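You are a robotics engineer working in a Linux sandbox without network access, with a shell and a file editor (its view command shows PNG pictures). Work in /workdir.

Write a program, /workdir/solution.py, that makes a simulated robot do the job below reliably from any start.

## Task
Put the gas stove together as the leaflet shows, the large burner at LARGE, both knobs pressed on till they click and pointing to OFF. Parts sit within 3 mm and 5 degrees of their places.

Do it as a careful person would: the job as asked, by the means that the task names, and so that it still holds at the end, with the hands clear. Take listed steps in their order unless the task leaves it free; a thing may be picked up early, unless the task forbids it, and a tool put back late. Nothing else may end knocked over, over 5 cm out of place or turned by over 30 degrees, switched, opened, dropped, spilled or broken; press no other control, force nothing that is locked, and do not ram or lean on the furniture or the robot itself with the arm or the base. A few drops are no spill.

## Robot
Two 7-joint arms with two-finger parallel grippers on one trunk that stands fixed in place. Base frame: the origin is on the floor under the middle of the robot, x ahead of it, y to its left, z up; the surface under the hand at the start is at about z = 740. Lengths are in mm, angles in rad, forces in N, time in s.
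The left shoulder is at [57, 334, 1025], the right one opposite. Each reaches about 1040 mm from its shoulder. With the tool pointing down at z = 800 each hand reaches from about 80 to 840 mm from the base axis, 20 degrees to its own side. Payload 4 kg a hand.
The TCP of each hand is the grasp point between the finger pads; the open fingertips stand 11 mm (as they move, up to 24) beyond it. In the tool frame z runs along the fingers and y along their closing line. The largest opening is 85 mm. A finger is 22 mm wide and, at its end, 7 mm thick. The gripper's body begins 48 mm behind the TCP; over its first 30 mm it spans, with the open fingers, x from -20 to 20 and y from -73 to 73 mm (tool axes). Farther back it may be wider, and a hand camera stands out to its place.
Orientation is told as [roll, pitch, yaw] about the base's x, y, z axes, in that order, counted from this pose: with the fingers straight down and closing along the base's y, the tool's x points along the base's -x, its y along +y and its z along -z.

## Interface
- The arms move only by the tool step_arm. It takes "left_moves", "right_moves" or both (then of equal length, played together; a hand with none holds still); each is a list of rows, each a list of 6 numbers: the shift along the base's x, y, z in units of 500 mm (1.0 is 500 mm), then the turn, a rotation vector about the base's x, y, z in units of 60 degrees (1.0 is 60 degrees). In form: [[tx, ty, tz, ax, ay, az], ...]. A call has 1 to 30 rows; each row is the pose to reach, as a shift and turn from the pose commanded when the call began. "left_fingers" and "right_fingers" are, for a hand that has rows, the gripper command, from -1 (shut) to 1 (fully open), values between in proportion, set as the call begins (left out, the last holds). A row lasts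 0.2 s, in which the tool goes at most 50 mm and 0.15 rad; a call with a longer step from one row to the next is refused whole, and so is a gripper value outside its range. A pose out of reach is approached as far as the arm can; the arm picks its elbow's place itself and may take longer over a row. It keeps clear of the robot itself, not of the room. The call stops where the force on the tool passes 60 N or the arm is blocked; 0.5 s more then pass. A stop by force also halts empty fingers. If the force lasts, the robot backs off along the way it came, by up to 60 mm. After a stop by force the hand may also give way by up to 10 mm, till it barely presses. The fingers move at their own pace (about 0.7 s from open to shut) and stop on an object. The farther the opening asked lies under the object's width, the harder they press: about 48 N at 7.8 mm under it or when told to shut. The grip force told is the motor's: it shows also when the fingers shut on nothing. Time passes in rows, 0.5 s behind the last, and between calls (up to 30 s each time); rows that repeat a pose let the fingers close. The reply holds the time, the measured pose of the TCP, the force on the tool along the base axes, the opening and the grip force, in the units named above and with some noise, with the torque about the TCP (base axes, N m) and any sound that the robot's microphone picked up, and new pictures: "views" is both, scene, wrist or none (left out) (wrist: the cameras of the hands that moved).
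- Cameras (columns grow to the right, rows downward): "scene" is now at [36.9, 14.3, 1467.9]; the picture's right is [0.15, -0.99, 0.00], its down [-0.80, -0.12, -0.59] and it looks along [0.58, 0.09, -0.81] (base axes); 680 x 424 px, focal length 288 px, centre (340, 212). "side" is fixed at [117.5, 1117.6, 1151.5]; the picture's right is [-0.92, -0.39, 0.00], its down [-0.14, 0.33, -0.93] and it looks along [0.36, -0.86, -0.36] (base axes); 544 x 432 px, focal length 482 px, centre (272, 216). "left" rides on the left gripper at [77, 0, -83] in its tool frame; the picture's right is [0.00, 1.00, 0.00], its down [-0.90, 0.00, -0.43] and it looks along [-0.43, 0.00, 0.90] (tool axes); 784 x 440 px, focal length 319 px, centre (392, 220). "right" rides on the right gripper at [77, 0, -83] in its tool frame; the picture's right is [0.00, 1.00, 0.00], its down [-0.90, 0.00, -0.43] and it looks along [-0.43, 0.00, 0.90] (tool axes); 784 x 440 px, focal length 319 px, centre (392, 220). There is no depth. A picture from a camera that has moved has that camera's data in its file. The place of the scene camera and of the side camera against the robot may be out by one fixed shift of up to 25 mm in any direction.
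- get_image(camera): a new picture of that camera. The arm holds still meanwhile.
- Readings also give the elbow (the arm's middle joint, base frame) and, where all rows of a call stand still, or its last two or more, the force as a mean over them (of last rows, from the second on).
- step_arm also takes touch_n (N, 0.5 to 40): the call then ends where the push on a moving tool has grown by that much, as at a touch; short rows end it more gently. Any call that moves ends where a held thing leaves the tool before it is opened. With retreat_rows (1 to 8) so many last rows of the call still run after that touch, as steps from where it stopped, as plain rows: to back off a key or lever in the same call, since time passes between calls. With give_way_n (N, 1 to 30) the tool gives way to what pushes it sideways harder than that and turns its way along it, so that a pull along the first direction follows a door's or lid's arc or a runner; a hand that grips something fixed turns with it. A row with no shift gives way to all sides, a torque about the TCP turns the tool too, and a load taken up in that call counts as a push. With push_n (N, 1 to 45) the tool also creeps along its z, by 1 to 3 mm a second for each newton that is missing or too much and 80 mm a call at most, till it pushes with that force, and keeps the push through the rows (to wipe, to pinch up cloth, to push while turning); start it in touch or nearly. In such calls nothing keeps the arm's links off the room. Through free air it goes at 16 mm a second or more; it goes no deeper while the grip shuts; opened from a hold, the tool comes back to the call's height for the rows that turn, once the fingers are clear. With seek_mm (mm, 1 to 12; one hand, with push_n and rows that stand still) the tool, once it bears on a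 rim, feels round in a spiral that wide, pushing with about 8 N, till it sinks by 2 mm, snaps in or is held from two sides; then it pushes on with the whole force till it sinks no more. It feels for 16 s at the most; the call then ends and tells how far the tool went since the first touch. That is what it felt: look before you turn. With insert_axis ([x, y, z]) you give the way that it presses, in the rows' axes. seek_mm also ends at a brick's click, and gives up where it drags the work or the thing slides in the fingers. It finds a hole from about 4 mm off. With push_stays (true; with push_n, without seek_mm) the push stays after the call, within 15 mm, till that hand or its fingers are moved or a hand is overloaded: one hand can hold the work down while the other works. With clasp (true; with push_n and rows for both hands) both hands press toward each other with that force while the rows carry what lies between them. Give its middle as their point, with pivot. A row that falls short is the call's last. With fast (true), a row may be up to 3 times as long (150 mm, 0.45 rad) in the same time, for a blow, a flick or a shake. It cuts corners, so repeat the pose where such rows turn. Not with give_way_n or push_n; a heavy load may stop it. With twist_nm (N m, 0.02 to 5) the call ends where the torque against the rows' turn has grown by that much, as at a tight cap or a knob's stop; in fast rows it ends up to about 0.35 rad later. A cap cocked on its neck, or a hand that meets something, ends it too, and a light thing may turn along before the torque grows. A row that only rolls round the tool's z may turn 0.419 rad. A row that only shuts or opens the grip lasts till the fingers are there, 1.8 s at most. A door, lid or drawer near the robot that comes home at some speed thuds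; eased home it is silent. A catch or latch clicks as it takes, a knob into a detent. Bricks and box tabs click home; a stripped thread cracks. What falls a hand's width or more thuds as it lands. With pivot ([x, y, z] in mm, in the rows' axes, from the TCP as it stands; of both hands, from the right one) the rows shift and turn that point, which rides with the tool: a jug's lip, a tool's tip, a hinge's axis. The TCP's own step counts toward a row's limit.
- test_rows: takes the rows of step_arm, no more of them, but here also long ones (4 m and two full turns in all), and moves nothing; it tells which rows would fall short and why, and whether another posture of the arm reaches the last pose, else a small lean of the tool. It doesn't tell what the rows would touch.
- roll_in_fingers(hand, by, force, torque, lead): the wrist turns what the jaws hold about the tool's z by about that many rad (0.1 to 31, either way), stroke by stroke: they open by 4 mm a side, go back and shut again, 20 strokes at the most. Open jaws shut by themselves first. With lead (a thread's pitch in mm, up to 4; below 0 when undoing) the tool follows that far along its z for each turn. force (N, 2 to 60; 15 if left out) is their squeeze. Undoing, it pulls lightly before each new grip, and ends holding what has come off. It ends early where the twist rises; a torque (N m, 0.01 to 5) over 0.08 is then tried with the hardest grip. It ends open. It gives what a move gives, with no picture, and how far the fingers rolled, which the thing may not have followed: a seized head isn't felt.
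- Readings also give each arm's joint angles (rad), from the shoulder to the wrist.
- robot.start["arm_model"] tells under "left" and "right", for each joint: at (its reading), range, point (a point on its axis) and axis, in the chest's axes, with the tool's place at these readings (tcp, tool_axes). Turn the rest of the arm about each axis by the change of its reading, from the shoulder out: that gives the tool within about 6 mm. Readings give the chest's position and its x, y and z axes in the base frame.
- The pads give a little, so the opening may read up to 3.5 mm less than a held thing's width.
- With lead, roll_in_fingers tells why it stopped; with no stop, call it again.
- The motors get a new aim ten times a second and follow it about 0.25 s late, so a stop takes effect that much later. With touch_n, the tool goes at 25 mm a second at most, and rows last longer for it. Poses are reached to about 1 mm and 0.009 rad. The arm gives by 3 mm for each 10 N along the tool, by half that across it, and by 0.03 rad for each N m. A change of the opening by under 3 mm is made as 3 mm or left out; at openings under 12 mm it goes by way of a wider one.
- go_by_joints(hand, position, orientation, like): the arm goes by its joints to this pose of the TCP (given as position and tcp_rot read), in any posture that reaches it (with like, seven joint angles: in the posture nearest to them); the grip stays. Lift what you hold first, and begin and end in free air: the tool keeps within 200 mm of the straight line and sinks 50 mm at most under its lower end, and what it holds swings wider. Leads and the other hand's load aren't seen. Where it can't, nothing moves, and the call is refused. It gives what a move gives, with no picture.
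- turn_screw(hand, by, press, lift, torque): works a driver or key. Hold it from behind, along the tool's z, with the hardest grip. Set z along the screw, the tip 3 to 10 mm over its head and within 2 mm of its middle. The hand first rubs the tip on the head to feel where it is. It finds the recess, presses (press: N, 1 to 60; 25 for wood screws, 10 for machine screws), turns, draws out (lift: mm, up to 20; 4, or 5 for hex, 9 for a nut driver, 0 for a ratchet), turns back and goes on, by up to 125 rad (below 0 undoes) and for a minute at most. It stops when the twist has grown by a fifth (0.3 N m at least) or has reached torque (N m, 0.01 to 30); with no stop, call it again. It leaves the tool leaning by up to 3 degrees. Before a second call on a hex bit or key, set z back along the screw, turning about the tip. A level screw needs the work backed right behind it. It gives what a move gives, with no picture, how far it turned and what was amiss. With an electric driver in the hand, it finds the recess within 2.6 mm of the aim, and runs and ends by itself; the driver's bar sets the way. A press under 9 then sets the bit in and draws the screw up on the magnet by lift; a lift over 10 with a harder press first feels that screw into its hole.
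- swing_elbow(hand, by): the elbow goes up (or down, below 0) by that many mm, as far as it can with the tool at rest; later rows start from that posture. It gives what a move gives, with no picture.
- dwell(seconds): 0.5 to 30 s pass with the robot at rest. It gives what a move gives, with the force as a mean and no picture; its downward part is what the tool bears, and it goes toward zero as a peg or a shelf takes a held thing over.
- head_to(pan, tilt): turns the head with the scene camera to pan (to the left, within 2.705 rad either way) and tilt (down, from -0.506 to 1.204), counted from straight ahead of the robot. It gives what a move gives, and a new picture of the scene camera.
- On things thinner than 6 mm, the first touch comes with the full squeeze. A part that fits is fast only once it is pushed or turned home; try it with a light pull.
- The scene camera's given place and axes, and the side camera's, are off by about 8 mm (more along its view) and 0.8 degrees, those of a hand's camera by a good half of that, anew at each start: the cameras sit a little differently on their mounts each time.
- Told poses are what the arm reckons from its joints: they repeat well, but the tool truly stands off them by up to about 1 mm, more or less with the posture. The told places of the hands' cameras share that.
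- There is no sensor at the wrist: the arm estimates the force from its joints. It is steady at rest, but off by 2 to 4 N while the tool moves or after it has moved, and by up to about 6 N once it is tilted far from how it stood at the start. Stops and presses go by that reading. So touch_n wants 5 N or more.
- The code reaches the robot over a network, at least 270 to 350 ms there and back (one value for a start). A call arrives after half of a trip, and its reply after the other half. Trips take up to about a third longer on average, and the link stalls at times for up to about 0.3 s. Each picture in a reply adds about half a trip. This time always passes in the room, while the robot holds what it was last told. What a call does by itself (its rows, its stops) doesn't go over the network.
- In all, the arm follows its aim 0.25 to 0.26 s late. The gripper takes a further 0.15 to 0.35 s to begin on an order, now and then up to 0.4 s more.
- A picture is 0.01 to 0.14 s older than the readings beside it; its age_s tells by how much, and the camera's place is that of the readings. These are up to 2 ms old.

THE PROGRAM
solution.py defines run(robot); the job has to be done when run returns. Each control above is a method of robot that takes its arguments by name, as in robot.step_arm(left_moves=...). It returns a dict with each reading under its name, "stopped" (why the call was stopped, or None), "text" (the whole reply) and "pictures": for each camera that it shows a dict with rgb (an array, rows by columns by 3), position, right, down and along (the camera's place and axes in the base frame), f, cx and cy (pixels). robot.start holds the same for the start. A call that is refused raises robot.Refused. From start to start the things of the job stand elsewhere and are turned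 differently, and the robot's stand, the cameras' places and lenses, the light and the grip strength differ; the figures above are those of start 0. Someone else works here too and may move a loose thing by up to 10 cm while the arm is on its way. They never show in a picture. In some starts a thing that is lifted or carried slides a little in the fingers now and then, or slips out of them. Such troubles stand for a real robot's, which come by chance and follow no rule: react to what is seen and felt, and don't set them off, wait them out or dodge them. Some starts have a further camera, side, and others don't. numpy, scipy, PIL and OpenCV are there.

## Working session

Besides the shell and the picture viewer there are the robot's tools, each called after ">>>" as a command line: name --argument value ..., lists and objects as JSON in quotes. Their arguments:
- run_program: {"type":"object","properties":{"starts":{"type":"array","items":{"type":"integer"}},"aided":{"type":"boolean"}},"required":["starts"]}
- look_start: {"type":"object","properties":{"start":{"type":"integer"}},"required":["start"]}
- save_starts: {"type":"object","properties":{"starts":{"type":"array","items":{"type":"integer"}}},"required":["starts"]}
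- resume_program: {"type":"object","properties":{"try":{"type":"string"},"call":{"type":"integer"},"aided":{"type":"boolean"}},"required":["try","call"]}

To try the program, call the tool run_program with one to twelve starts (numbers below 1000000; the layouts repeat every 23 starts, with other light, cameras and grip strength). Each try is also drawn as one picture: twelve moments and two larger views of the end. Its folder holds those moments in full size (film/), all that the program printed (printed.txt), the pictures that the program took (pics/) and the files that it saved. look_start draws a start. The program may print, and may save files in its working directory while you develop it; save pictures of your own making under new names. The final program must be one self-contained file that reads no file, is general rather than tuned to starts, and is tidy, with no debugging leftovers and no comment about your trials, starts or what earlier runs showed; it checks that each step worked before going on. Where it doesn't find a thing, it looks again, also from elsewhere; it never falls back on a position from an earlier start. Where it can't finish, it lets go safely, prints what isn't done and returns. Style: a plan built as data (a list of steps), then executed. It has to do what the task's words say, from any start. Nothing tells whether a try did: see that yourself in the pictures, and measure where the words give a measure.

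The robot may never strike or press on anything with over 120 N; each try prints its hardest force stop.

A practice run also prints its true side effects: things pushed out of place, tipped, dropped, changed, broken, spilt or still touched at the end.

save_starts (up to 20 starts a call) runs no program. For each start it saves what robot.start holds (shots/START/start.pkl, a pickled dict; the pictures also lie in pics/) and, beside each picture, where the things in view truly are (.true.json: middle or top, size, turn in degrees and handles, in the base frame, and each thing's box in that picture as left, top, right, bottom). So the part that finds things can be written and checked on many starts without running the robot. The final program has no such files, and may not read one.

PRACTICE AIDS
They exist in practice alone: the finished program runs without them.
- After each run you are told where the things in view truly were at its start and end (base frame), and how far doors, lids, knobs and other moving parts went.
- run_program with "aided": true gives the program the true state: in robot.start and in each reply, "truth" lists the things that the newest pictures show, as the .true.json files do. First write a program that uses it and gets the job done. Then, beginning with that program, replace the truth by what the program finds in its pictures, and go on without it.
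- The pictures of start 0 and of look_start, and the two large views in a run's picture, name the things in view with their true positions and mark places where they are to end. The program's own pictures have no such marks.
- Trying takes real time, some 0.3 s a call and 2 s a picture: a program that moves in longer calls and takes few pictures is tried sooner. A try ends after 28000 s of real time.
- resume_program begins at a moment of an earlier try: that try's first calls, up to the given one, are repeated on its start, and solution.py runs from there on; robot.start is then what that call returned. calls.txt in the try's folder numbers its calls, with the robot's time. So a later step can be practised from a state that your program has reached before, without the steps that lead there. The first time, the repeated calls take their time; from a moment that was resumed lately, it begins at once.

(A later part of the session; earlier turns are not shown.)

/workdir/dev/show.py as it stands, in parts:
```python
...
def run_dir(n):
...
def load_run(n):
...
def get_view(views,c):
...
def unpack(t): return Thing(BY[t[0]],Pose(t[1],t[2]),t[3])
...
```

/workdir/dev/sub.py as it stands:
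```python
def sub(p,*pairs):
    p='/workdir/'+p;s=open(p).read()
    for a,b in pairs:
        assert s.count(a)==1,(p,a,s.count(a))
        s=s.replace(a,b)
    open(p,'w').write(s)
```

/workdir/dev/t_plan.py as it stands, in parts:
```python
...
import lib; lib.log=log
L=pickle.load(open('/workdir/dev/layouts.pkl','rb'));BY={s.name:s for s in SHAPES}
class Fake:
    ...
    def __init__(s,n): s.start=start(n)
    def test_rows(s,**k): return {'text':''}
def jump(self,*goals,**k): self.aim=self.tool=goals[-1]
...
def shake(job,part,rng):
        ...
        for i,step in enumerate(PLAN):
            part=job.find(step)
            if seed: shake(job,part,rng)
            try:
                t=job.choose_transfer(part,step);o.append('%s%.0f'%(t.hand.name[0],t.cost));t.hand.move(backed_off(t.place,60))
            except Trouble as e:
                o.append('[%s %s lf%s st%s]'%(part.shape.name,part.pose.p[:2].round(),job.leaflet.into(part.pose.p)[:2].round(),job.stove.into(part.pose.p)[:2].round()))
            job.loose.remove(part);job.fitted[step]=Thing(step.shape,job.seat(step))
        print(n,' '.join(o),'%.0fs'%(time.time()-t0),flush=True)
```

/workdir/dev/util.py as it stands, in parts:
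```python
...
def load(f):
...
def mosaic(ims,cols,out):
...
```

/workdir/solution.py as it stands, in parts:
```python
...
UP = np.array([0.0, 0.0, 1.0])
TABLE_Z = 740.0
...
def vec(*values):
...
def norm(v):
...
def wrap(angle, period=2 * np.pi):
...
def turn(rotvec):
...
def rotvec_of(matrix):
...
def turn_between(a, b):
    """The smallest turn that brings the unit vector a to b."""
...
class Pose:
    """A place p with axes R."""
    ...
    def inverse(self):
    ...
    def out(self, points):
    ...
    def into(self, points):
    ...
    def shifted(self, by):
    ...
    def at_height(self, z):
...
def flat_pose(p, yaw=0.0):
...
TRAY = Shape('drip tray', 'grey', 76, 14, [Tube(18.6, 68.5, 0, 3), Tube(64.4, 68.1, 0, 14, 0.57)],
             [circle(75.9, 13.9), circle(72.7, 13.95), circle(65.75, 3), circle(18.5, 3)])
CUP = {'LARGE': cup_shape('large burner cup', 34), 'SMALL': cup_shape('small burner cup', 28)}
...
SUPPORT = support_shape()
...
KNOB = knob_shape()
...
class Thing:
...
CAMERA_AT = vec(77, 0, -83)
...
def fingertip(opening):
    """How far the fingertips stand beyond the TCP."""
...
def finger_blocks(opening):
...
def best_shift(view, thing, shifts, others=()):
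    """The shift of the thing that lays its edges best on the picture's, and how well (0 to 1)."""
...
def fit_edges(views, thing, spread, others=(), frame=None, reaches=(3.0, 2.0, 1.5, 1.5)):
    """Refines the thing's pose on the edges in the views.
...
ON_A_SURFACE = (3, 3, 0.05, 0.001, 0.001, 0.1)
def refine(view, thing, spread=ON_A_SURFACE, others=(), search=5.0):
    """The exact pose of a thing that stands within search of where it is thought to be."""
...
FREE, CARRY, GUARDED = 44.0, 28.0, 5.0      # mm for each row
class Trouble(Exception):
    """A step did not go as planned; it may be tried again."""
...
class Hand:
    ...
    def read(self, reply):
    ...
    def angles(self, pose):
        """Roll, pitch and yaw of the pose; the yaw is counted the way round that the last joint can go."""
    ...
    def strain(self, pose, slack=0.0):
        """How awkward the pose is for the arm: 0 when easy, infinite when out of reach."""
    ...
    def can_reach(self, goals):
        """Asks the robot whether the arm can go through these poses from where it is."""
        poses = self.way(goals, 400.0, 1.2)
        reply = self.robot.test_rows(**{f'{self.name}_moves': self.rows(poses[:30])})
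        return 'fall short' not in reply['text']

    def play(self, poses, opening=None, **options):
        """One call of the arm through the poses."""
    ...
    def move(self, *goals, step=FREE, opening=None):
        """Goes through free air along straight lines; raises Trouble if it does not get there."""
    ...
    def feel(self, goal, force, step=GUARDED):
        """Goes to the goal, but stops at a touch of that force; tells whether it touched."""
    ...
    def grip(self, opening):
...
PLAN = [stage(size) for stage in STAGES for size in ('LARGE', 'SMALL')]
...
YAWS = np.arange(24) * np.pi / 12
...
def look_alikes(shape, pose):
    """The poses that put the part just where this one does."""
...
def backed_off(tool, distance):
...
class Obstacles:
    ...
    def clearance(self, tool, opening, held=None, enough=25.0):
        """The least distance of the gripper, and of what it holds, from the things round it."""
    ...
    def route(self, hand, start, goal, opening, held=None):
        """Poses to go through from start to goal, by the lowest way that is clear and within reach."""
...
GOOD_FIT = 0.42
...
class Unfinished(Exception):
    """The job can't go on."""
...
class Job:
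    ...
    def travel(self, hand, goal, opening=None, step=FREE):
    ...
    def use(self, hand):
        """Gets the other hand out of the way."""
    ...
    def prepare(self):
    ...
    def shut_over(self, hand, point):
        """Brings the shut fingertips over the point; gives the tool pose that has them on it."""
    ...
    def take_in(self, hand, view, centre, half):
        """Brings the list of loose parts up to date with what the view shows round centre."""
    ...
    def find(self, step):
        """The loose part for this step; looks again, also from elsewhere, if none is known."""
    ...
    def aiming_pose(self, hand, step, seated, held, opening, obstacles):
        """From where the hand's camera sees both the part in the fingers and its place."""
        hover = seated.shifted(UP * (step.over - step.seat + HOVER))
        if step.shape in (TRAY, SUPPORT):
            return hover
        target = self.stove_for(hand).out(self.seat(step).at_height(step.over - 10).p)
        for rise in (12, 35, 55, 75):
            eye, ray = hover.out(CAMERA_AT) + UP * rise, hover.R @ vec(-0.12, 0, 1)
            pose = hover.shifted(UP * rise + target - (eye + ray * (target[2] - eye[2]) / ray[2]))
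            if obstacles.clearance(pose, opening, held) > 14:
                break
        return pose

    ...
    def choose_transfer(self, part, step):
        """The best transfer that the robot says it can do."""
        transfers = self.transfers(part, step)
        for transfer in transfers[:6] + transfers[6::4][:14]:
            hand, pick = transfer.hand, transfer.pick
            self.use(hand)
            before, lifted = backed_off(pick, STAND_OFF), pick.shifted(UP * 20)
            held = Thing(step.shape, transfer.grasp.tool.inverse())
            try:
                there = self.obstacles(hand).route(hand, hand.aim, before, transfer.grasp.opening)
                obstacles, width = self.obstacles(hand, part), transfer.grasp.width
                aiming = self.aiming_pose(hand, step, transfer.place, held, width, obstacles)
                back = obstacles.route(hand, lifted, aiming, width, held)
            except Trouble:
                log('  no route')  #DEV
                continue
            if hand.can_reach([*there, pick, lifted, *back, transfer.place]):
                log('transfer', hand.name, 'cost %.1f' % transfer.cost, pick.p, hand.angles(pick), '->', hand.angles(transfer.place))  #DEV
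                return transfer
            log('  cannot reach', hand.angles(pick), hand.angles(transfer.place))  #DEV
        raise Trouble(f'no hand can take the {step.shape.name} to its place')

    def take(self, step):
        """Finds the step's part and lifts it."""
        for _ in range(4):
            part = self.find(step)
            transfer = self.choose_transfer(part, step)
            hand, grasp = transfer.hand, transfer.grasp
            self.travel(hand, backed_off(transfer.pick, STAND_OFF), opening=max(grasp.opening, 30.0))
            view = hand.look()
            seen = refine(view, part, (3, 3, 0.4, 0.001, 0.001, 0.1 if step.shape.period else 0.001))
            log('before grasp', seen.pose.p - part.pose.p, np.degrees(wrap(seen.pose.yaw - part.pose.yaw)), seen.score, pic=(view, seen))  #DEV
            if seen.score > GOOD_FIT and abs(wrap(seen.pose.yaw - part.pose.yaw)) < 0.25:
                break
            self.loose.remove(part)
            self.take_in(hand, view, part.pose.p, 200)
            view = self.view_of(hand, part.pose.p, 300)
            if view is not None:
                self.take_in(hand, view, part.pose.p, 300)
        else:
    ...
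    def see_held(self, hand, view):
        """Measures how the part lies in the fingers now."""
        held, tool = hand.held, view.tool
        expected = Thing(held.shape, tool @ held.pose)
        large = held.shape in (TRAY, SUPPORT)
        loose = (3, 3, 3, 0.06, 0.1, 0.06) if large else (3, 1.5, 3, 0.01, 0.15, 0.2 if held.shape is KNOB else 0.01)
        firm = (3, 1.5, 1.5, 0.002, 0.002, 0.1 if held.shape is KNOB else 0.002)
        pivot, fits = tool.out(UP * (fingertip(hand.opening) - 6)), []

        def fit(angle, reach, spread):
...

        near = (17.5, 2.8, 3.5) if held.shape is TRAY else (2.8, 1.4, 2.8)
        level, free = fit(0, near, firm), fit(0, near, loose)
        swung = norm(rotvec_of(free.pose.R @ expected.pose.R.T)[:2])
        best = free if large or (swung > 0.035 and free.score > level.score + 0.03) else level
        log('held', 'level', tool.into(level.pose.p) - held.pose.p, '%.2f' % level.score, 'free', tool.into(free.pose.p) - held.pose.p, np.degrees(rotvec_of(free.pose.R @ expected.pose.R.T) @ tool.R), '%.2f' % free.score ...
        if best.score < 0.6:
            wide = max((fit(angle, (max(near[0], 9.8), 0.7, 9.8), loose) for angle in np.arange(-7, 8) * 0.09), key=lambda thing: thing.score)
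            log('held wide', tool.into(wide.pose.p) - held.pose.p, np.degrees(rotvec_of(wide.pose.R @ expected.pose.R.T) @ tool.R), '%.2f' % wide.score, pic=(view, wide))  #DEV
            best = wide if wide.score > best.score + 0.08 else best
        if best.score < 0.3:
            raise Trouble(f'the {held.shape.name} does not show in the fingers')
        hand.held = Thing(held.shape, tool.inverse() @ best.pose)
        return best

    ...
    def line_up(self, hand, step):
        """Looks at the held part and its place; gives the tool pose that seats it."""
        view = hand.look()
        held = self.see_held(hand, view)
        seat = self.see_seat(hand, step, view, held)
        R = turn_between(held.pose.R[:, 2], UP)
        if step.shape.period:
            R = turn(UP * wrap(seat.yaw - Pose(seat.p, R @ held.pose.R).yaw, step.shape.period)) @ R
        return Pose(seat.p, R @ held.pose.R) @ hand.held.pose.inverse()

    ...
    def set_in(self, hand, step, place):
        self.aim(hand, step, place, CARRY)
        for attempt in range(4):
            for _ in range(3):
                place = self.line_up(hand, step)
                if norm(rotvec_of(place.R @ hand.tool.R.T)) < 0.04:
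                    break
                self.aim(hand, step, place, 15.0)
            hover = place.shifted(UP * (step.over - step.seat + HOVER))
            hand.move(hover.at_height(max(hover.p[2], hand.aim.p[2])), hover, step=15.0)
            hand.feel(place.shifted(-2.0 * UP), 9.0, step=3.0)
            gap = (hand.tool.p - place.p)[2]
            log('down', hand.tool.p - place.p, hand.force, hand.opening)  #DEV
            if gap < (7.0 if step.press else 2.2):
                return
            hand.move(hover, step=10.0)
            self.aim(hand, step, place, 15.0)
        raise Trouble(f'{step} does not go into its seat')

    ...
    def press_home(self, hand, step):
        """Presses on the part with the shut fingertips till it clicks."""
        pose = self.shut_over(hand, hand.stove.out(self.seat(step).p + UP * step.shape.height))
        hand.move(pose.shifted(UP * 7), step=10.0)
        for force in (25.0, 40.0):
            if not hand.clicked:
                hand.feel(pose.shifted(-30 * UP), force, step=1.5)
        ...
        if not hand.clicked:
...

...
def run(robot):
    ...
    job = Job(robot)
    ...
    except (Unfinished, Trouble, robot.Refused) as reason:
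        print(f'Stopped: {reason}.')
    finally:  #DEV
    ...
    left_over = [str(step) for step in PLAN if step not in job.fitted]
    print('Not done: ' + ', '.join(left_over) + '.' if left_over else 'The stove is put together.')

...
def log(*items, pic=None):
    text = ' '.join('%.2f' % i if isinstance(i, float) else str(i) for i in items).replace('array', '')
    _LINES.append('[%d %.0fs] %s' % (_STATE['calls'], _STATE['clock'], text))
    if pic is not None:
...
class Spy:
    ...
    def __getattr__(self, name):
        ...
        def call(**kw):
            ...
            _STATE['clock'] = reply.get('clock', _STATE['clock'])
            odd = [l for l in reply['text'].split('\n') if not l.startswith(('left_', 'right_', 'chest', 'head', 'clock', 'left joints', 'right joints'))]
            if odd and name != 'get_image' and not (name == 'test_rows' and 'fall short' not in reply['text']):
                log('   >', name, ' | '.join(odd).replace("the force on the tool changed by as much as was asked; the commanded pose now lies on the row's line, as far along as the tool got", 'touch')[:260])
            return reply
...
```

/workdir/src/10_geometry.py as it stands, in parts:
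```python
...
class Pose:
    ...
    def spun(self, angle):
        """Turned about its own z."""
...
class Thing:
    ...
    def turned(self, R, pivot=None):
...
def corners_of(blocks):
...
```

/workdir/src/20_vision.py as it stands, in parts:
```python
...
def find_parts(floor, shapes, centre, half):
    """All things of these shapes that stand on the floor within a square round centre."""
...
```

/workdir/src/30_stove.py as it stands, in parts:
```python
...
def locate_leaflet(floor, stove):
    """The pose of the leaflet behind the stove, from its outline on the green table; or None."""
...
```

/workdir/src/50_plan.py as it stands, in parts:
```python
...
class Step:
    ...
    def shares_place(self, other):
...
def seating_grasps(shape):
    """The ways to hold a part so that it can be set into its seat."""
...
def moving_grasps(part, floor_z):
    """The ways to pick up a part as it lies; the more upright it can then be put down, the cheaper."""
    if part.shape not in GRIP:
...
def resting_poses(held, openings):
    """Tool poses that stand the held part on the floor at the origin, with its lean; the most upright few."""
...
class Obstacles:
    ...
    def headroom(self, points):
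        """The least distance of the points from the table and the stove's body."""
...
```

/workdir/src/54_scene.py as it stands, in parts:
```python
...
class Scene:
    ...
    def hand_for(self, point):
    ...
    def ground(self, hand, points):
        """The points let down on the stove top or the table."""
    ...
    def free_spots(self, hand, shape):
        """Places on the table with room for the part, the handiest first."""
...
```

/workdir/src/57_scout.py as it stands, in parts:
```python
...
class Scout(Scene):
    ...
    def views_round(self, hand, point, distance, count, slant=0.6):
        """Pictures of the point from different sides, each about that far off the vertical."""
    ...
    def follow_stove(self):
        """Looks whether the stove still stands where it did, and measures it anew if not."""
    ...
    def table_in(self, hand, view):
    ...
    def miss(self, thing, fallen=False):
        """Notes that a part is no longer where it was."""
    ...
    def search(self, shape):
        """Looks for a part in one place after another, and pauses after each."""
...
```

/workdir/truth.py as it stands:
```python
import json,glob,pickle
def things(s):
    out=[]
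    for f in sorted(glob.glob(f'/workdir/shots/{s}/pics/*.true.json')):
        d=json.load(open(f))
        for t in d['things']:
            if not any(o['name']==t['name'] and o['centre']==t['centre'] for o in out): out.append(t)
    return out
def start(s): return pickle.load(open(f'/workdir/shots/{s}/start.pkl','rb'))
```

```bash
cd /workdir && cat > src/60_job.py <<'E'


# ---------------------------------------------------------------------------------------------
# The job
# ---------------------------------------------------------------------------------------------

STAND_OFF = 60.0        # from a grasp back to where the hand looks at the part
HOVER = 9.0             # of a carried part over what it has to pass
ATTEMPTS = 9            # at each step


@dataclass
class Transfer:
    """How a hand takes a part, and where its tool seats it (None if the part is only to be put down again)."""
    hand: Hand
    grasp: Grasp
    pick: Pose
    place: Pose | None
    cost: float


class Job(Scout):
    def __init__(self, robot):
        super().__init__(robot)
        self.attempts = Counter()
        self.pressed = {}       # step: whether its part was heard to click
        self.in_doubt = False   # whether something on the stove may have been disturbed

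    def is_done(self, step):
        return step in self.fitted and (not step.press or step in self.pressed)

    # ----- choosing a grasp

    def aiming_pose(self, hand, step, seated, held, opening, obstacles):
        """From where the hand's camera sees both the part in the fingers and its place."""
        hover = seated.shifted(UP * (step.over - step.seat + HOVER))
        if step.shape in (TRAY, SUPPORT):
            return hover
        target = self.seat(hand, step).p + UP * (step.over - step.seat - 10)
        for rise in (12, 35, 55, 75):
            eye, ray = hover.out(CAMERA_AT) + UP * rise, hover.R @ vec(-0.12, 0, 1)
            pose = hover.shifted(UP * rise + target - (eye + ray * (target[2] - eye[2]) / ray[2]))
            if obstacles.clearance(pose, opening, held) > 14:
                break
        return pose

    def place_options(self, hand, step, grasp, obstacles):
        """Tool poses that seat a part held in that grasp, with their costs."""
        options, held = [], Thing(step.shape, grasp.tool.inverse())
        for seat in look_alikes(step.shape, self.seat(hand, step)):
            tool = seat @ grasp.tool
            if hand.strain(tool) < np.inf:
                aiming = self.aiming_pose(hand, step, tool, held, grasp.opening, obstacles)
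                cost = obstacles.cost(hand, [tool, aiming, backed_off(tool, STAND_OFF)], grasp.opening)
                options.append((cost + (aiming.p[2] - tool.p[2] - step.over + step.seat - HOVER) / 40, tool))
        return [option for option in options if option[0] < np.inf]

    def round_part(self, hand, part, step):
        """The obstacles at a loose part; one that lies almost in its seat is taken as it would be set."""
        in_seat = norm((part.pose.p - self.seat(hand, step).p)[:2]) < 6
        return self.obstacles(hand, part, step if in_seat else None)

    @staticmethod
    def pick_cost(hand, obstacles, tool, grasp):
        cost = obstacles.cost(hand, [tool, backed_off(tool, 25), backed_off(tool, STAND_OFF), tool.shifted(UP * 20)],
                              grasp.opening)
        if cost == np.inf or obstacles.headroom(tool.out(corners_of(finger_blocks(grasp.width)))) < 0:
            return np.inf
        return (cost + grasp.cost + 0.1 * abs(hand.angles(tool)[2] - hand.angles(hand.aim)[2])
                + max(0.0, -hand.side * tool.p[1]) / 100)

    def hands_near(self, part):
        return [hand for hand in self.hands if norm((part.pose.p - hand.shoulder)[:2]) < 920]

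    def direct_transfers(self, part, step):
        """Ways to take the part straight to its seat."""
        found = []
        for hand in self.hands_near(part) if part.pose.tilt < 0.5 else []:
            round_part, round_seat = self.round_part(hand, part, step), self.obstacles(hand, part, step)
            for grasp in sorted(seating_grasps(step.shape), key=lambda g: g.cost):
                if len(found) > 20 and grasp.cost > min(t.cost for t in found) + 1.5:
                    break
                picks = [pose @ grasp.tool for pose in look_alikes(step.shape, part.pose)]
                picks = [(self.pick_cost(hand, round_part, pick, grasp), pick) for pick in picks]
                picks = [pick for pick in picks if pick[0] < np.inf]
                places = self.place_options(hand, step, grasp, round_seat) if picks else []
                for pick_cost, pick in picks if places else []:
                    yaw = hand.angles(pick)[2]
                    cost, place = min(((cost + 0.2 * abs(hand.angles(tool)[2] - yaw), tool) for cost, tool in places),
                                      key=lambda option: option[0])
                    found.append(Transfer(hand, grasp, pick, place, pick_cost + cost))
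        return found

    def moving_transfers(self, part, step):
        """Ways to pick the part up only to put it down in a better place or posture."""
        found = []
        for hand in self.hands_near(part):
            obstacles = self.round_part(hand, part, step)
            for grasp in moving_grasps(part, self.ground(hand, part.middle)[2]):
                pick = part.pose @ grasp.tool
                found.append(Transfer(hand, grasp, pick, None, self.pick_cost(hand, obstacles, pick, grasp)))
        return [transfer for transfer in found if transfer.cost < np.inf]

    def lifted(self, part, pick, hand, grasp):
        """The pose over the pick at which the part is free of what it lay in or by."""
        obstacles, held = self.obstacles(hand, part), Thing(part.shape, grasp.tool.inverse())
        poses = [pick.shifted(UP * rise) for rise in (20, 35, 50, 70, 90)]
        return next((pose for pose in poses if obstacles.clearance(pose, grasp.width, held) > 5), poses[2])

    def is_feasible(self, part, step, transfer):
        """Whether there are clear ways for the transfer, and the robot says that it can go them."""
        hand, grasp, pick = transfer.hand, transfer.grasp, transfer.pick
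        self.use(hand)
        try:
            goals = self.obstacles(hand).route(hand, hand.aim, backed_off(pick, STAND_OFF), grasp.opening)
            goals += [pick, self.lifted(part, pick, hand, grasp)]
            if transfer.place is not None:
                obstacles, held = self.obstacles(hand, part), Thing(step.shape, grasp.tool.inverse())
                aiming = self.aiming_pose(hand, step, transfer.place, held, grasp.width, obstacles)
                goals += [*obstacles.route(hand, goals[-1], aiming, grasp.width, held), transfer.place]
        except Trouble:
            log('  no route')  #DEV
            return False
        return hand.can_reach(goals)

    def choose(self, step):
        """The part to take for this step, and how."""
        parts = self.find(step)
        for group in ([part for part in parts if part.score == EXAMINED], parts):
            for kind in (self.direct_transfers, self.moving_transfers):
                for part in group:
                    transfers = sorted(kind(part, step), key=lambda transfer: transfer.cost)
                    for transfer in transfers[:6] + transfers[6::4][:14]:
                        if self.is_feasible(part, step, transfer):
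                            log('transfer', transfer.hand.name, 'cost %.1f' % transfer.cost, transfer.pick.p, transfer.hand.angles(transfer.pick), '->', transfer.place and transfer.hand.angles(transfer.place))  #DEV
                            return part, transfer
        for part in parts:
            self.miss(part)
        raise Trouble(f'no hand can take the {step.shape.name} where it was seen')

    # ----- taking a part

    def take(self, part, step, transfer):
        """Looks at the part from close by, grips it and lifts it."""
        hand, grasp, planned = transfer.hand, transfer.grasp, part.pose
        self.travel(hand, backed_off(transfer.pick, STAND_OFF), opening=max(grasp.opening, 30.0))
        view, spin = hand.look(), 0.1 if part.shape.period else 0.001
        if planned.tilt < 0.01:
            seen = refine(view, part, (3, 3, 0.4, 0.001, 0.001, spin))
        else:
            seen = fit_edges([view], part, (0.7, 0.7, 0.2, 0.01, 0.01, 0.01))
        log('before grasp', seen.pose.p - part.pose.p, np.degrees(wrap(seen.pose.yaw - part.pose.yaw)), seen.score, pic=(view, seen))  #DEV
        self.take_in(hand, view, planned.p, 170)
        if seen.score < GOOD_FIT or norm(rotvec_of(seen.pose.R @ planned.R.T)) > 0.25 or part not in self.loose:
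            if part.pose is planned:
                self.miss(part)
            raise Trouble(f'the {part.shape.name} is not where it was seen')
        part.pose, pick = seen.pose, seen.pose @ planned.inverse() @ transfer.pick
        if self.round_part(hand, part, step).clearance(pick, grasp.opening) < -0.5:
            raise Trouble(f'something now lies close by the {part.shape.name}')
        hand.move(backed_off(pick, min(part.shape.height + 6, 35)), step=20.0, opening=grasp.opening)
        if not hand.feel(pick, 10.0) or norm(hand.tool.p - pick.p) < 2.5:
            hand.grip(max(grasp.width - 11, 0.0))
            log('grip', hand.opening - grasp.width, hand.tool.p - pick.p, hand.force)  #DEV
            if max(1.0, grasp.width - 3.6) < hand.opening < grasp.width + 3.0:
                lifted = self.lifted(part, pick, hand, grasp)
                self.loose.remove(part)
                hand.held, hand.grasp, hand.clicked = Thing(part.shape, grasp.tool.inverse()), grasp, False
                hand.move(lifted, step=10.0)
                return
            hand.grip(grasp.release)
        self.miss(part, fallen=True)
        hand.move(backed_off(hand.aim, STAND_OFF), step=20.0)
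        raise Trouble(f'the fingers did not get hold of the {part.shape.name}')

    def see_held(self, hand, view):
        """Measures how the part lies in the fingers now."""
        shape, tool = hand.held.shape, view.tool
        expected = Thing(shape, tool @ hand.held.pose)
        large, spin = shape in (TRAY, SUPPORT), 0.15 if shape is KNOB else 0.005
        pivot = tool.out(UP * (fingertip(hand.opening) - 6))

        def fit(swing, reach, spread, frame):
            thing = expected.turned(turn(tool.R[:, 1] * swing), pivot)
            shifts = np.stack(np.meshgrid(*(np.arange(-r, r + 0.1, 0.7) for r in reach)), -1).reshape(-1, 3) @ tool.R.T
            return fit_edges([view], thing.shifted(best_shift(view, thing, shifts)[0]), spread, frame=frame)

        loose = (3, 3, 3, 0.06, 0.1, 0.06) if large else (3, 1.5, 3, 0.01, 0.15, spin)
        near = (17.5, 2.8, 3.5) if shape is TRAY else (2.8, 1.4, 2.8)
        level, free = fit(0, near, (2, 2, 1.5, 0.002, 0.002, spin), expected.pose.R), fit(0, near, loose, tool.R)
        swung = norm(free.pose.R[:, 2] - expected.pose.R[:, 2]) > 0.035 and free.score > level.score + 0.03
        best = free if large or swung else level
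        log('held', 'level', tool.into(level.pose.p) - hand.held.pose.p, '%.2f' % level.score, 'free', tool.into(free.pose.p) - hand.held.pose.p, np.degrees(rotvec_of(free.pose.R @ expected.pose.R.T) @ tool.R), '%.2f' % free.score, pic=(view, best))  #DEV
        if best.score < 0.6:
            wide = max((fit(swing, (max(near[0], 9.8), 0.7, 9.8), loose, tool.R) for swing in np.arange(-7, 8) * 0.09),
                       key=lambda thing: thing.score)
            log('held wide', tool.into(wide.pose.p) - hand.held.pose.p, np.degrees(rotvec_of(wide.pose.R @ expected.pose.R.T) @ tool.R), '%.2f' % wide.score, pic=(view, wide))  #DEV
            best = wide if wide.score > best.score + 0.08 else best
        if best.score > 0.3:
            hand.held = Thing(shape, tool.inverse() @ best.pose)
        return best

    def let_go(self, hand):
        hand.held = None
        hand.grip(hand.grasp.release)
        hand.move(backed_off(hand.aim, STAND_OFF), step=15.0)

    def put_down(self, hand):
        """Puts the held part on a free place of the table, as upright as the hand can."""
        self.see_held(hand, hand.look())
        obstacles, held, options = self.obstacles(hand), hand.held, []
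        rests = resting_poses(held, (hand.opening, hand.grasp.release))
        for rank, spot in enumerate(self.free_spots(hand, held.shape)):
            for rest, lean in rests:
                for yaw in YAWS:
                    tool = flat_pose(spot, yaw) @ rest
                    poses = [tool, tool.shifted(UP * 25), backed_off(tool, STAND_OFF)]
                    cost = obstacles.cost(hand, poses, hand.grasp.release) + 25 * lean + 0.3 * rank
                    options.append((cost + 0.3 * abs(hand.angles(tool)[2] - hand.angles(hand.aim)[2]), tool, lean))
        options = sorted((option for option in options if option[0] < np.inf), key=lambda option: option[0])
        for _, tool, lean in options[:8] + options[8::5][:16]:
            try:
                goals = obstacles.route(hand, hand.aim, tool.shifted(UP * 25), hand.opening, held)
            except Trouble:
                continue
            if hand.can_reach([*goals, tool]):
                break
        else:
            raise Trouble(f'there is no place to put the {held.shape.name} down')
        log('put down', tool.p, hand.angles(tool), 'lean', lean)  #DEV
        hand.move(*goals, step=CARRY)
        hand.feel(tool.shifted(-3 * UP), 8.0, step=3.0)
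        log('down', hand.tool.p - tool.p, hand.force, hand.opening)  #DEV
        self.miss(Thing(held.shape, tool @ held.pose), fallen=True)
        self.let_go(hand)

    # ----- setting it in

    def see_seat(self, hand, step, view, held):
        """Where the part has to go, from what it fits round; as calibrated, where that does not show well."""
        seat, stack, found = self.seat(hand, step), self.stack(hand, step), []
        for guide in (thing for thing in stack if thing.shape in step.guides):
            others = [thing for thing in stack if thing is not guide] + [held]
            seen = refine(view, guide, (1.0, 1.0, 0.05, 0.001, 0.001, 0.001), others, search=1.5)
            log('guide', guide.shape.name, seen.pose.p - guide.pose.p, seen.pose.p - seat.p, '%.2f' % seen.score, pic=(view, seen, others))  #DEV
            found.append(seen if seen.score > GOOD_FIT else Thing(guide.shape, guide.pose, seen.score))
        if max(thing.score for thing in found) < 0.25 and self.attempts[step] % 3 == 1:
            self.in_doubt = True
            raise Trouble(f'the place for {step} does not look as it should')
        return Pose(vec(*np.mean([thing.pose.p[:2] for thing in found], axis=0), seat.p[2]), seat.R)

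    def line_up(self, hand, step):
        """Looks at the held part and its place; gives the tool pose that seats it."""
        view = hand.look()
        held = self.see_held(hand, view)
        if held.score < 0.3:
            raise Trouble(f'the {step.shape.name} does not lie in the fingers as it should')
        seat, R = self.see_seat(hand, step, view, held), turn_between(held.pose.R[:, 2], UP) @ held.pose.R
        spin = wrap(seat.yaw - Pose(seat.p, R).yaw, step.shape.period) if step.shape.period else 0.0
        place = Pose(seat.p, R).spun(spin) @ hand.held.pose.inverse()
        obstacles = self.obstacles(hand, seating=step)
        if (hand.strain(place, slack=1.0) == np.inf or obstacles.clearance(place, hand.grasp.release) < 0
                or obstacles.headroom(place.out(corners_of(finger_blocks(hand.opening)))) < -1.5):
            raise Trouble(f'the {step.shape.name} has slid too far in the fingers')
        return place

    def aim(self, hand, step, place, pace):
        self.travel(hand, self.aiming_pose(hand, step, place, hand.held, hand.opening, self.obstacles(hand)), step=pace)

    def set_in(self, hand, step, place):
        """Carries the held part to its seat and lowers it till it rests there."""
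        slack = 7.0 if step.press else 2.2
        for attempt in range(4):
            for look in range(3):
                self.aim(hand, step, place, CARRY if attempt == look == 0 else 15.0)
                place = self.line_up(hand, step)
                if norm(rotvec_of(place.R @ hand.tool.R.T)) < 0.04:
                    break
            place = inject_offset(step, place)  #DEV
            hover = place.shifted(UP * (step.over - step.seat + HOVER))
            hand.move(hover.at_height(max(hover.p[2], hand.aim.p[2])), hover, step=15.0)
            hand.feel(place.shifted(-2.0 * UP), 9.0, step=3.0)
            log('down', hand.tool.p - place.p, hand.force, hand.opening)  #DEV
            if (hand.tool.p - place.p)[2] > slack and attempt >= 2:
                hand.play([hand.aim] * 3, push_n=9.0, seek_mm=4.0, insert_axis=[0.0, 0.0, -1.0])
                log('sought', hand.tool.p - place.p, hand.force, hand.opening)  #DEV
            if (hand.tool.p - place.p)[2] < slack:
                return
            hand.move(hand.aim.at_height(hover.p[2]), step=10.0)
        self.in_doubt = True
        raise Trouble(f'{step} does not go into its seat')

    def sits_right(self, hand, step, views):
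        """Whether the views show the step's part in its seat; it counts as fitted if so."""
        seat, others = self.seat(hand, step), self.stack(hand, step)
        level = fit_edges(views, refine(views[0], Thing(step.shape, seat), ON_A_SURFACE, others, search=2.5),
                          ON_A_SURFACE, others)
        free = fit_edges(views, level, (2, 2, 2, 0.06, 0.06, 0.1), others)
        seen = free if free.score > level.score + 0.08 else level
        twist = abs(wrap(seen.pose.yaw - seat.yaw, step.shape.period)) if step.shape.period else 0.0
        log('check', len(views), level.pose.p - seat.p, '%.2f' % level.score, 'free', free.pose.p - seat.p, np.degrees(free.pose.tilt), '%.2f' % free.score, 'twist', np.degrees(twist), pic=(views, seen, others))  #DEV
        if seen.score < 0.5 or norm(seen.pose.p - seat.p) > 2.8 or seen.pose.tilt > 0.07 or twist > 0.06:
            return False
        self.fitted[step] = Thing(step.shape, hand.stove.inverse() @ level.pose)
        return True

    def confirm(self, hand, step, views=()):
        """Makes sure that the step's part sits right, from all round if need be; it counts as missing if not."""
        if views and self.sits_right(hand, step, views):
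            return True
        part = Thing(step.shape, self.seat(hand, step))
        self.fitted[step] = Thing(step.shape, hand.stove.inverse() @ part.pose)
        views = self.views_round(hand, part.middle, 160 + 1.2 * step.shape.radius, 3)
        if views and self.sits_right(hand, step, views):
            return True
        del self.fitted[step]
        self.pressed.pop(step, None)
        self.miss(part, fallen=True)
        return False

    def press_home(self, step):
        """Presses on the part with the shut fingertips till it clicks."""
        hand = self.hand_for(self.seat(self.hands[0], step).p)
        pose = self.shut_over(hand, self.seat(hand, step).p + UP * step.shape.height)
        hand.move(pose.shifted(UP * 7), step=10.0)
        hand.clicked = False
        for force in (25.0, 40.0):
            if not hand.clicked:
                hand.feel(pose.shifted(-30 * UP), force, step=1.5)
                log('pressed', force, hand.tool.p - pose.p, hand.force, hand.clicked)  #DEV
                hand.move(pose.shifted(UP * 4), step=10.0)
        if not hand.clicked:
            hand.play([hand.aim] * 25, push_n=45.0)
            log('pressed', 45.0, hand.tool.p - pose.p, hand.force, hand.clicked)  #DEV
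        self.pressed[step] = hand.clicked
        hand.move(pose.shifted(UP * 20), step=10.0)
        self.travel(hand, pose.shifted(UP * 50), opening=50.0)
        if not self.confirm(hand, step, [hand.look()]):
            raise Trouble(f'{step} does not sit right after the press')

    def fit(self, step):
        """Takes a part for the step and seats it; or only stands it up, if it can't be seated as it lies."""
        part, transfer = self.choose(step)
        hand = transfer.hand
        self.take(part, step, transfer)
        if transfer.place is None:
            self.put_down(hand)
            return
        self.set_in(hand, step, transfer.place)
        self.let_go(hand)
        if hand.clicked and step.press:
            self.pressed[step] = True
        if not self.confirm(hand, step, [hand.look()]):
            raise Trouble(f'{step} does not sit right')

    # ----- keeping things in order

    def review(self):
        """Looks whether the stove and the uppermost parts on it are still as they should be."""
        self.follow_stove()
        uppermost = [step for step in PLAN if step in self.fitted
                     and not any(step.shape in other.guides and step.shares_place(other) for other in self.fitted)]
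        for label, fixture in dict.fromkeys((step.label, step.fixture) for step in uppermost):
            steps = [step for step in uppermost if (step.label, step.fixture) == (label, fixture)]
            hand = self.hand_for(self.seat(self.hands[0], steps[0]).p)
            distance = 170 + max(step.shape.radius for step in steps)
            views = self.views_round(hand, self.seat(hand, steps[0]).p + UP * 10, distance, 2, slant=0.4)
            for step in steps:
                if not self.confirm(hand, step, views):
                    print(f'Found {step} out of its place.')
        self.in_doubt = False

    def tidy_up(self, step):
        """Deals with what the last trouble has left: a part that fell or is still held, doubts about the stove."""
        for hand in self.hands:
            if hand.dropped is not None:
                part, hand.dropped = hand.dropped, None
                self.miss(part, fallen=True)
                hand.grip(hand.grasp.release)
                hand.move(backed_off(hand.aim, STAND_OFF), step=15.0)
                if norm((part.pose.p - self.seat(hand, step).p)[:2]) < 25 and not self.confirm(hand, step):
                    self.last_seen[part.shape] = part.middle
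            if hand.held is not None:
                self.put_down(hand)
        if self.in_doubt:
            self.review()

    def carry_out(self):
        """Works through the plan; a step that goes wrong is tried again."""
        reviewed, step = False, PLAN[0]
        while not reviewed or not all(map(self.is_done, PLAN)):
            try:
                self.tidy_up(step)
                step = next((step for step in PLAN if not self.is_done(step)), PLAN[-1])
                log('=====', step)  #DEV
                reviewed = False
                if step not in self.fitted:
                    self.count(step)
                    self.fit(step)
                elif not self.is_done(step):
                    self.press_home(step)
                else:
                    self.review()
                    reviewed = True
            except (Trouble, self.robot.Refused) as trouble:
                print(f'At {step}: {trouble}.')
                log('TROUBLE', trouble)  #DEV
                self.count('troubles', 8 * ATTEMPTS)

    def count(self, what, most=ATTEMPTS):
        self.attempts[what] += 1
        if self.attempts[what] > most:
            raise Unfinished(f'too many attempts: {what}')

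    def get_ready(self):
        for _ in range(3):
            try:
                return self.prepare()
            except (Trouble, self.robot.Refused) as trouble:
                print(f'Getting ready: {trouble}.')
                for hand in self.hands:
                    hand.move(hand.aim.at_height(max(hand.aim.p[2], 980)), step=20.0)
        raise Unfinished('the work place could not be made out')

    def leave(self):
        """Puts down whatever is still held and takes the hands away."""
        for hand in self.hands:
            for action in (self.put_down, self.lower_and_let_go, self.rest):
                try:
                    if self.stove is not None and (hand.held is not None or action == self.rest):
                        action(hand)
                except (Trouble, self.robot.Refused) as trouble:
                    print(f'Leaving: {trouble}.')

    def lower_and_let_go(self, hand):
        hand.feel(hand.aim.at_height(TABLE_Z), 8.0)
        self.let_go(hand)


def run(robot):
    robot = Spy(robot)  #DEV
    job = Job(robot)
    try:
        job.get_ready()
        dev_hook(job)  #DEV
        job.carry_out()
    except (Unfinished, Trouble, robot.Refused) as reason:
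        print(f'Stopped: {reason}.')
    except Exception:  #DEV
        import traceback; traceback.print_exc(); log(traceback.format_exc())  #DEV
    job.leave()
    dump()  #DEV
    left_over = [str(step) for step in PLAN if not job.is_done(step)]
    left_over += [f'{step} (pressed, but no click was heard)' for step, clicked in job.pressed.items() if not clicked]
    print(f'Not done: {", ".join(left_over)}.' if left_over else 'The stove is put together.')
E
cat > dev/spy.py <<'E'


# ---- development aids
import pickle, sys, time
np.set_printoptions(precision=2, suppress=True, linewidth=200)
_LINES, _PICS, _CASES, _STATE = [], [], [], {'calls': 0, 'clock': 0.0, 'truth': None}
_pack = lambda t: (t.shape.name, t.pose.p, t.pose.R, t.score)


def log(*items, pic=None):
    text = ' '.join('%.2f' % i if isinstance(i, float) else str(i) for i in items).replace('array', '')
    _LINES.append('[%d %.0fs] %s' % (_STATE['calls'], _STATE['clock'], text))
    if pic is not None:
        for view in pic[0] if isinstance(pic[0], list) else [pic[0]]:
            _PICS.append(dict(tag=items[0], call=view.call, thing=_pack(pic[1]), others=[_pack(t) for t in (pic[2] if len(pic) > 2 else [])]))


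def log_case(kind, job, hand, shape, place, views):
    _CASES.append(dict(kind=kind, hand=hand.name, shape=shape.name, place=place, calls=[v.call for v in views],
                       loose=[_pack(t) for t in job.loose], fitted={PLAN.index(s): _pack(t) for s, t in job.fitted.items()},
                       stove=(hand.stove.p, hand.stove.R), leaflet=(job.leaflet.p, job.leaflet.R), sides=job.sides,
                       truth=[getattr(v, 'truth', None) for v in views]))
    near = [t for v in views for t in (v.truth or []) if t['name'].endswith(shape.name) and norm(vec(*t['centre']) - place) < (70 if kind == 'examine' else 300)]
    if near:
        log('   truth', sorted({(*t['centre'], t.get('tilt')) for t in near}))


def dump():
    open('log.txt', 'w').write('\n'.join(_LINES) + '\n')
    pickle.dump((_PICS, _VIEWS), open('log.pkl', 'wb'))
    pickle.dump(_CASES, open('cases.pkl', 'wb'))


_VIEWS = {}
_look = Hand.look


def _spied_look(self):
    view = _look(self)
    view.call, view.opening, view.truth = _STATE['calls'], self.opening, _STATE['truth']
    _VIEWS[view.call] = dict(hand=self.name, told=(view.told.p, view.told.R), cam=(view.camera.p, view.camera.R),
                             tool=(view.tool.p, view.tool.R), opening=self.opening, table=view.table,
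                             stove=self.stove and (self.stove.p, self.stove.R))
    return view


Hand.look = _spied_look


class Spy:
    def __init__(self, robot):
        self._robot, self.start, self.Refused = robot, robot.start, robot.Refused

    def __getattr__(self, name):
        method = getattr(self._robot, name)

        def call(**kw):
            _STATE['calls'] += 1
            try:
                reply = method(**kw)
            except self.Refused as e:
                log('REFUSED', name, e)
                raise
            _STATE['clock'] = reply.get('clock', _STATE['clock'])
            truth = reply.get('truth')
            _STATE['truth'] = truth.get('things') if isinstance(truth, dict) else truth
            odd = [l for l in reply['text'].split('\n') if not l.startswith(('left_', 'right_', 'chest', 'head', 'clock', 'left joints', 'right joints'))]
            if odd and name != 'get_image' and not (name == 'test_rows' and 'fall short' not in reply['text']):
                log('   >', name, ' | '.join(odd).replace("the force on the tool changed by as much as was asked; the commanded pose now lies on the row's line, as far along as the tool got", 'touch')[:260])
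            return reply
        return call


def dev_hook(job):
    pass


def inject_offset(step, place):
    return place
E
cat > build.sh <<'E'
#!/bin/bash
cd /workdir
if [ "$1" = final ]; then cat src/*.py | grep -v '#DEV$' > solution.py; else cat src/*.py dev/spy.py $1 > solution.py; fi
python3 -c "import ast;ast.parse(open('solution.py').read())" && wc -l solution.py
E
python3 - <<'E'
import sys; sys.path.insert(0,'/workdir/dev')
from sub import sub
sub('dev/t_plan.py',("""            part=job.find(step)
            if seed: shake(job,part,rng)
            try:
                t=job.choose_transfer(part,step);o.append('%s%.0f'%(t.hand.name[0],t.cost));t.hand.move(backed_off(t.place,60))
""","""            part=job.find(step)[0];keep=list(job.loose)
            if seed: shake(job,part,rng)
            try:
                part,t=job.choose(step);o.append('%s%s%.0f'%('' if t.place else 'MOVE',t.hand.name[0],t.cost));t.hand.move(backed_off(t.place or t.pick,60))
"""),("            job.loose.remove(part);job.fitted[step]=Thing(step.shape,job.seat(step))","            job.loose=[p for p in keep if p is not part];job.fitted[step]=Thing(step.shape,job.stove.inverse()@job.seat(job.hands[0],step))"))
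E
grep -n "truth" -r runs/00[3-7]*/solution.py | head -5; python3 -c "
import json,glob
print(json.load(open(glob.glob('/workdir/shots/0/pics/*left.true.json')[0]))['things'][:2])"
cd dev && (python3 t_plan.py 'range(0,12)' > /tmp/a.txt 2>&1 & python3 t_plan.py 'range(12,23)' > /tmp/b.txt 2>&1; wait; cat /tmp/a.txt /tmp/b.txt)
```

```text
[{'name': 'gas stove', 'centre': [509.0, 102.0, 785.0], 'size': [520.0, 335.0, 90.0], 'yaw': -87.0, 'tilt': 0, 'foot_top_z': [740.0, 830.0], 'box': [75, 64, 517, 301]}, {'name': 'drip tray', 'centre': [376.0, 486.0, 747.0], 'size': [152.0, 152.0, 14.0], 'yaw': -92.0, 'tilt': 0, 'foot_top_z': [740.0, 754.0], 'box': [541, 40, 659, 160]}]
0 l0 r0 l0 r1 l0 r7 r1 l0 l0 r0 l0 r0 l1 r5 l3 r1 24s
1 l0 r0 l0 r0 l0 r0 r0 l1 l0 r0 l0 r0 l1 r1 l1 r3 15s
2 l0 r0 l0 r1 l1 r0 r1 l0 l0 r0 l0 r0 l1 r1 l2 r2 16s
3 l0 r0 l0 r0 l0 r3 r0 l1 l0 r0 l0 r0 l1 r1 l2 r1 14s
4 l0 r0 l1 r0 l7 r0 r0 l1 l0 r3 l0 r0 l1 r5 l0 r2 13s
5 l0 r0 l0 r0 l0 r0 r0 l1 l0 r1 l0 r0 l1 r1 l1 r1 14s
6 l0 r0 l1 r0 l0 r3 r0 l0 l1 r1 l0 r0 l1 r1 l0 r2 13s
7 l0 r0 l1 r1 l0 r1 r0 l0 l0 r0 l0 r0 l1 r2 l1 r1 14s
8 l0 r0 l0 r0 l0 r0 r0 l1 l0 r3 l0 r0 l1 r1 l3 r2 14s
9 l0 r0 l2 r1 l1 r0 r0 l1 l0 r0 l0 r0 l1 r1 l1 r19 13s
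10 l0 r0 l0 r1 l1 r0 r1 l1 l0 r0 l0 r0 l7 r1 l2 r1 15s
11 l0 r0 l0 r0 l2 r1 r2 l1 l0 r0 l0 r0 l1 r1 l0 r2 15s
12 l0 r0 l0 r1 l4 r0 r1 l0 l0 r0 l0 r0 l1 r2 l4 r1 24s
13 l0 r0 l0 r2 l0 r0 r0 l0 l0 r1 l0 r0 l1 r1 l2 r1 17s
14 l0 r0 l0 r0 l0 r0 r0 l0 l3 r0 l0 r0 l2 r4 l1 r1 15s
15 l0 r0 l0 r0 l1 r1 r1 l0 l2 r0 l0 r0 l1 r4 l1 r1 14s
16 l0 r0 l1 r0 l0 r3 r0 l0 l0 r1 l0 r0 l1 r3 l2 r1 14s
17 l0 r0 l1 r0 l0 r0 r0 l0 l0 r0 l0 r0 l2 r1 l1 r1 14s
18 l0 r1 l0 r0 l0 r1 r1 l0 l1 r0 l0 r0 l0 r2 l1 r3 14s
19 l0 r0 l0 r0 l0 r1 r1 l0 l1 r1 l0 r0 l1 r1 l3 r1 15s
20 l0 r0 l0 r0 l7 r1 r0 l0 l1 r0 l0 r0 l5 r1 l1 r1 14s
21 l0 r0 l0 r0 l1 r3 r0 l0 l1 r0 l0 r0 l1 r2 l1 r1 17s
22 l0 r0 l0 r0 l2 r0 r1 l0 l0 r0 l0 r0 l2 r1 l1 r3 16s
```

```bash
cd /workdir/dev && cat > t_survey.py <<'E'
from show import *
import lib,re
from truth import start
LOG=[]
lib.log=lambda *a,**k: LOG.append(a)
class Fake:
    Refused=ValueError
    def __init__(s,n): s.start=start(n)
for n in sys.argv[1:]:
    pics,views=load_run(n);L=open(run_dir(n)+'/log.txt').read();job=Job(Fake(0));H={h.name:h for h in job.hands}
    for c,v in views.items():
        if v['stove']: H[v['hand']].stove=job.stove=Pose(*v['stove'])
    m=re.search(r'\[(\d+) \d+s\] leaflet (.*)',L);c0=int(m[1]);v=get_view(views,c0)
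    job.leaflet=locate_leaflet(job.table_in(H[v.hand],v),job.stove);print(n,'leaflet',job.leaflet.p,'%.2f'%np.degrees(job.leaflet.yaw),'was',m[2])
    c1=int(re.search(r'\[(\d+) \d+s\] =====',L)[1])
    for c in sorted(views):
        if c0<c<=c1:
            v=get_view(views,c);floor_z=job.stove.p[2]-70;a=v.camera.R[:,2];p=v.camera.p+a*(floor_z-v.camera.p[2])/a[2]
            job.take_in(H[v.hand],v,p,420)
    cnt=Counter(t.shape.name for t in job.loose);print('  found',len(job.loose),'min score %.2f'%min(t.score for t in job.loose),{k:v for k,v in cnt.items() if v!=sum(s.shape.name==k for s in PLAN)})
    for p in pics:
        if p['tag']=='before grasp':
            t=unpack(p['thing']);v=get_view(views,p['call']);LOG.clear();before={id(x):x.pose.p for x in job.loose}
            t0=time.time();job.take_in(H[v.hand],v,t.pose.p,170);t0=time.time()-t0
            mv=[(x.shape.name,(x.pose.p-before[id(x)]).round(1)) for x in job.loose if id(x) in before and norm(x.pose.p-before[id(x)])>3]
            if LOG or mv or t0>3: print('  ',p['call'],t.shape.name,LOG,mv,'%.1fs'%t0)
            job.loose=[x for x in job.loose if not (x.shape is t.shape and norm(x.pose.p-t.pose.p)<10)]
E
(python3 t_survey.py 12.0 12.3 12.4 > /tmp/a.txt 2>&1 & python3 t_survey.py 12.5 12.6 12.7 10.1 > /tmp/b.txt 2>&1; wait; cat /tmp/a.txt /tmp/b.txt | cut -c1-260)
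```

```text
12.0 leaflet [723.22 120.96 739.93] 2.01 was [723.17 121.22 739.93] 2.01
  found 16 min score 1.66 {}
12.3 leaflet [ 745.39 -104.61  740.14] -10.03 was [ 745.39 -102.67  740.14] -10.03
  found 16 min score 1.69 {}
   223 pan support [('  seen', 'knob', array([ 679.7 , -384.04,  740.14]), 43, '0.66 0.49', [])] [] 0.7s
12.4 leaflet [723.61 -65.36 740.84] -4.01 was [723.61 -65.49 740.84] -4.01
  found 16 min score 1.70 {}
12.5 leaflet [707.75  54.81 739.07] -4.01 was [707.71  54.82 739.07] -4.01
  found 16 min score 1.67 {}
12.6 leaflet [638.5   -3.97 740.27] -1.15 was [640.36  -8.2  740.27] -0.57
  found 16 min score 1.63 {}
   226 pan support [('  seen', 'knob', array([ 633.5 , -431.08,  740.27]), -144, '0.67 0.53', [])] [] 0.7s
12.7 leaflet [704.48 128.67 739.85] -7.45 was [702.48 130.64 739.85] -7.45
  found 16 min score 1.43 {}
10.1 leaflet [ 664.74 -138.96  742.23] 0.57 was [ 664.74 -138.96  742.23] 0.57
  found 14 min score 1.71 {}
   86 large burner cup [('  seen', 'large burner cup', array([547.95, 531.97, 739.97]), 0, '0.88 0.91', [])] [] 0.1s
   114 small burner cup [('  seen', 'small burner cup', array([ 303.11, -721.37,  742.24]), 0, '0.91 0.90', [])] [] 0.1s
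   276 knob ring [('  seen', 'knob ring', array([ 518.27, -755.45,  742.23]), 0, '0.93 0.92', [])] [] 0.1s
   289 knob ring [('  seen', 'knob ring', array([ 521.77, -771.24,  742.23]), 0, '0.91 0.94', [])] [] 0.1s
   302 knob ring [('  seen', 'knob ring', array([ 525.56, -782.84,  742.23]), 0, '0.93 0.96', [])] [] 0.1s
   307 knob ring [('  seen', 'knob ring', array([ 525.53, -782.96,  742.23]), 0, '0.92 0.92', [])] [] 0.1s
```

```bash
cd /workdir/dev && grep -n "cup" ../runs/010_start1/log.txt | head -12 | cut -c1-150; cat > /tmp/t.py <<'E'
import sys; sys.path.insert(0,'/workdir/dev'); sys.argv=sys.argv[:1]
from t_survey import *
n='10.1';pics,views=load_run(n);L=open(run_dir(n)+'/log.txt').read();job=Job(Fake(0));H={h.name:h for h in job.hands}
for c,v in views.items():
    if v['stove']: H[v['hand']].stove=job.stove=Pose(*v['stove'])
c0=int(re.search(r'\[(\d+) \d+s\] leaflet (.*)',L)[1]);c1=int(re.search(r'\[(\d+) \d+s\] =====',L)[1]);ims=[]
for c in sorted(views):
    if c0<c<=c1:
        v=get_view(views,c);f=job.table_in(H[v.hand],v);a=v.camera.R[:,2];p=v.camera.p+a*(f.z-v.camera.p[2])/a[2]
        print(c,[(t.shape.name,t.pose.p[:2].round(),round(t.score,2),round(refine(v,t).score,2)) for t in find_parts(f,list(CUP.values()),p,420)])
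        o=gam(v.rgb).copy();o[f.free==0]//=2;ims.append(cv2.resize(o,None,fx=.6,fy=.6))
mosaic(ims,3,'/workdir/pics/m.png')
E
python3 /tmp/t.py
```

```text
91:[76 182s] ===== the large burner cup at LARGE
99:[81 194s]   seen large burner cup [548.74 532.38 739.95] 0 0.91 0.94
109:[83 198s]   seen large burner cup [549.19 532.45 739.95] 0 0.78 0.90
120:[98 230s] ===== the small burner cup at SMALL
146:[109 252s]   seen small burner cup [ 303.28 -720.66  742.23] 0 0.70 0.87
173:[136 312s] guide large burner cup [0.1  0.33 0.  ] [ -0.27   0.12 -18.98] 0.85
185:[151 344s] guide small burner cup [-0.03 -0.4   0.  ] [  1.23   0.84 -18.99] 0.80
195:[166 376s] guide large burner cup [-0.06  0.38 -0.  ] [ -0.43   0.18 -18.98] 0.81
207:[182 412s] guide small burner cup [-0.75 -1.26 -0.01] [  0.5   -0.02 -19.  ] 0.82
35 []
37 []
39 [('large burner cup', array([566., 429.]), 0.68, 0.48)]
42 []
44 []
46 []
```

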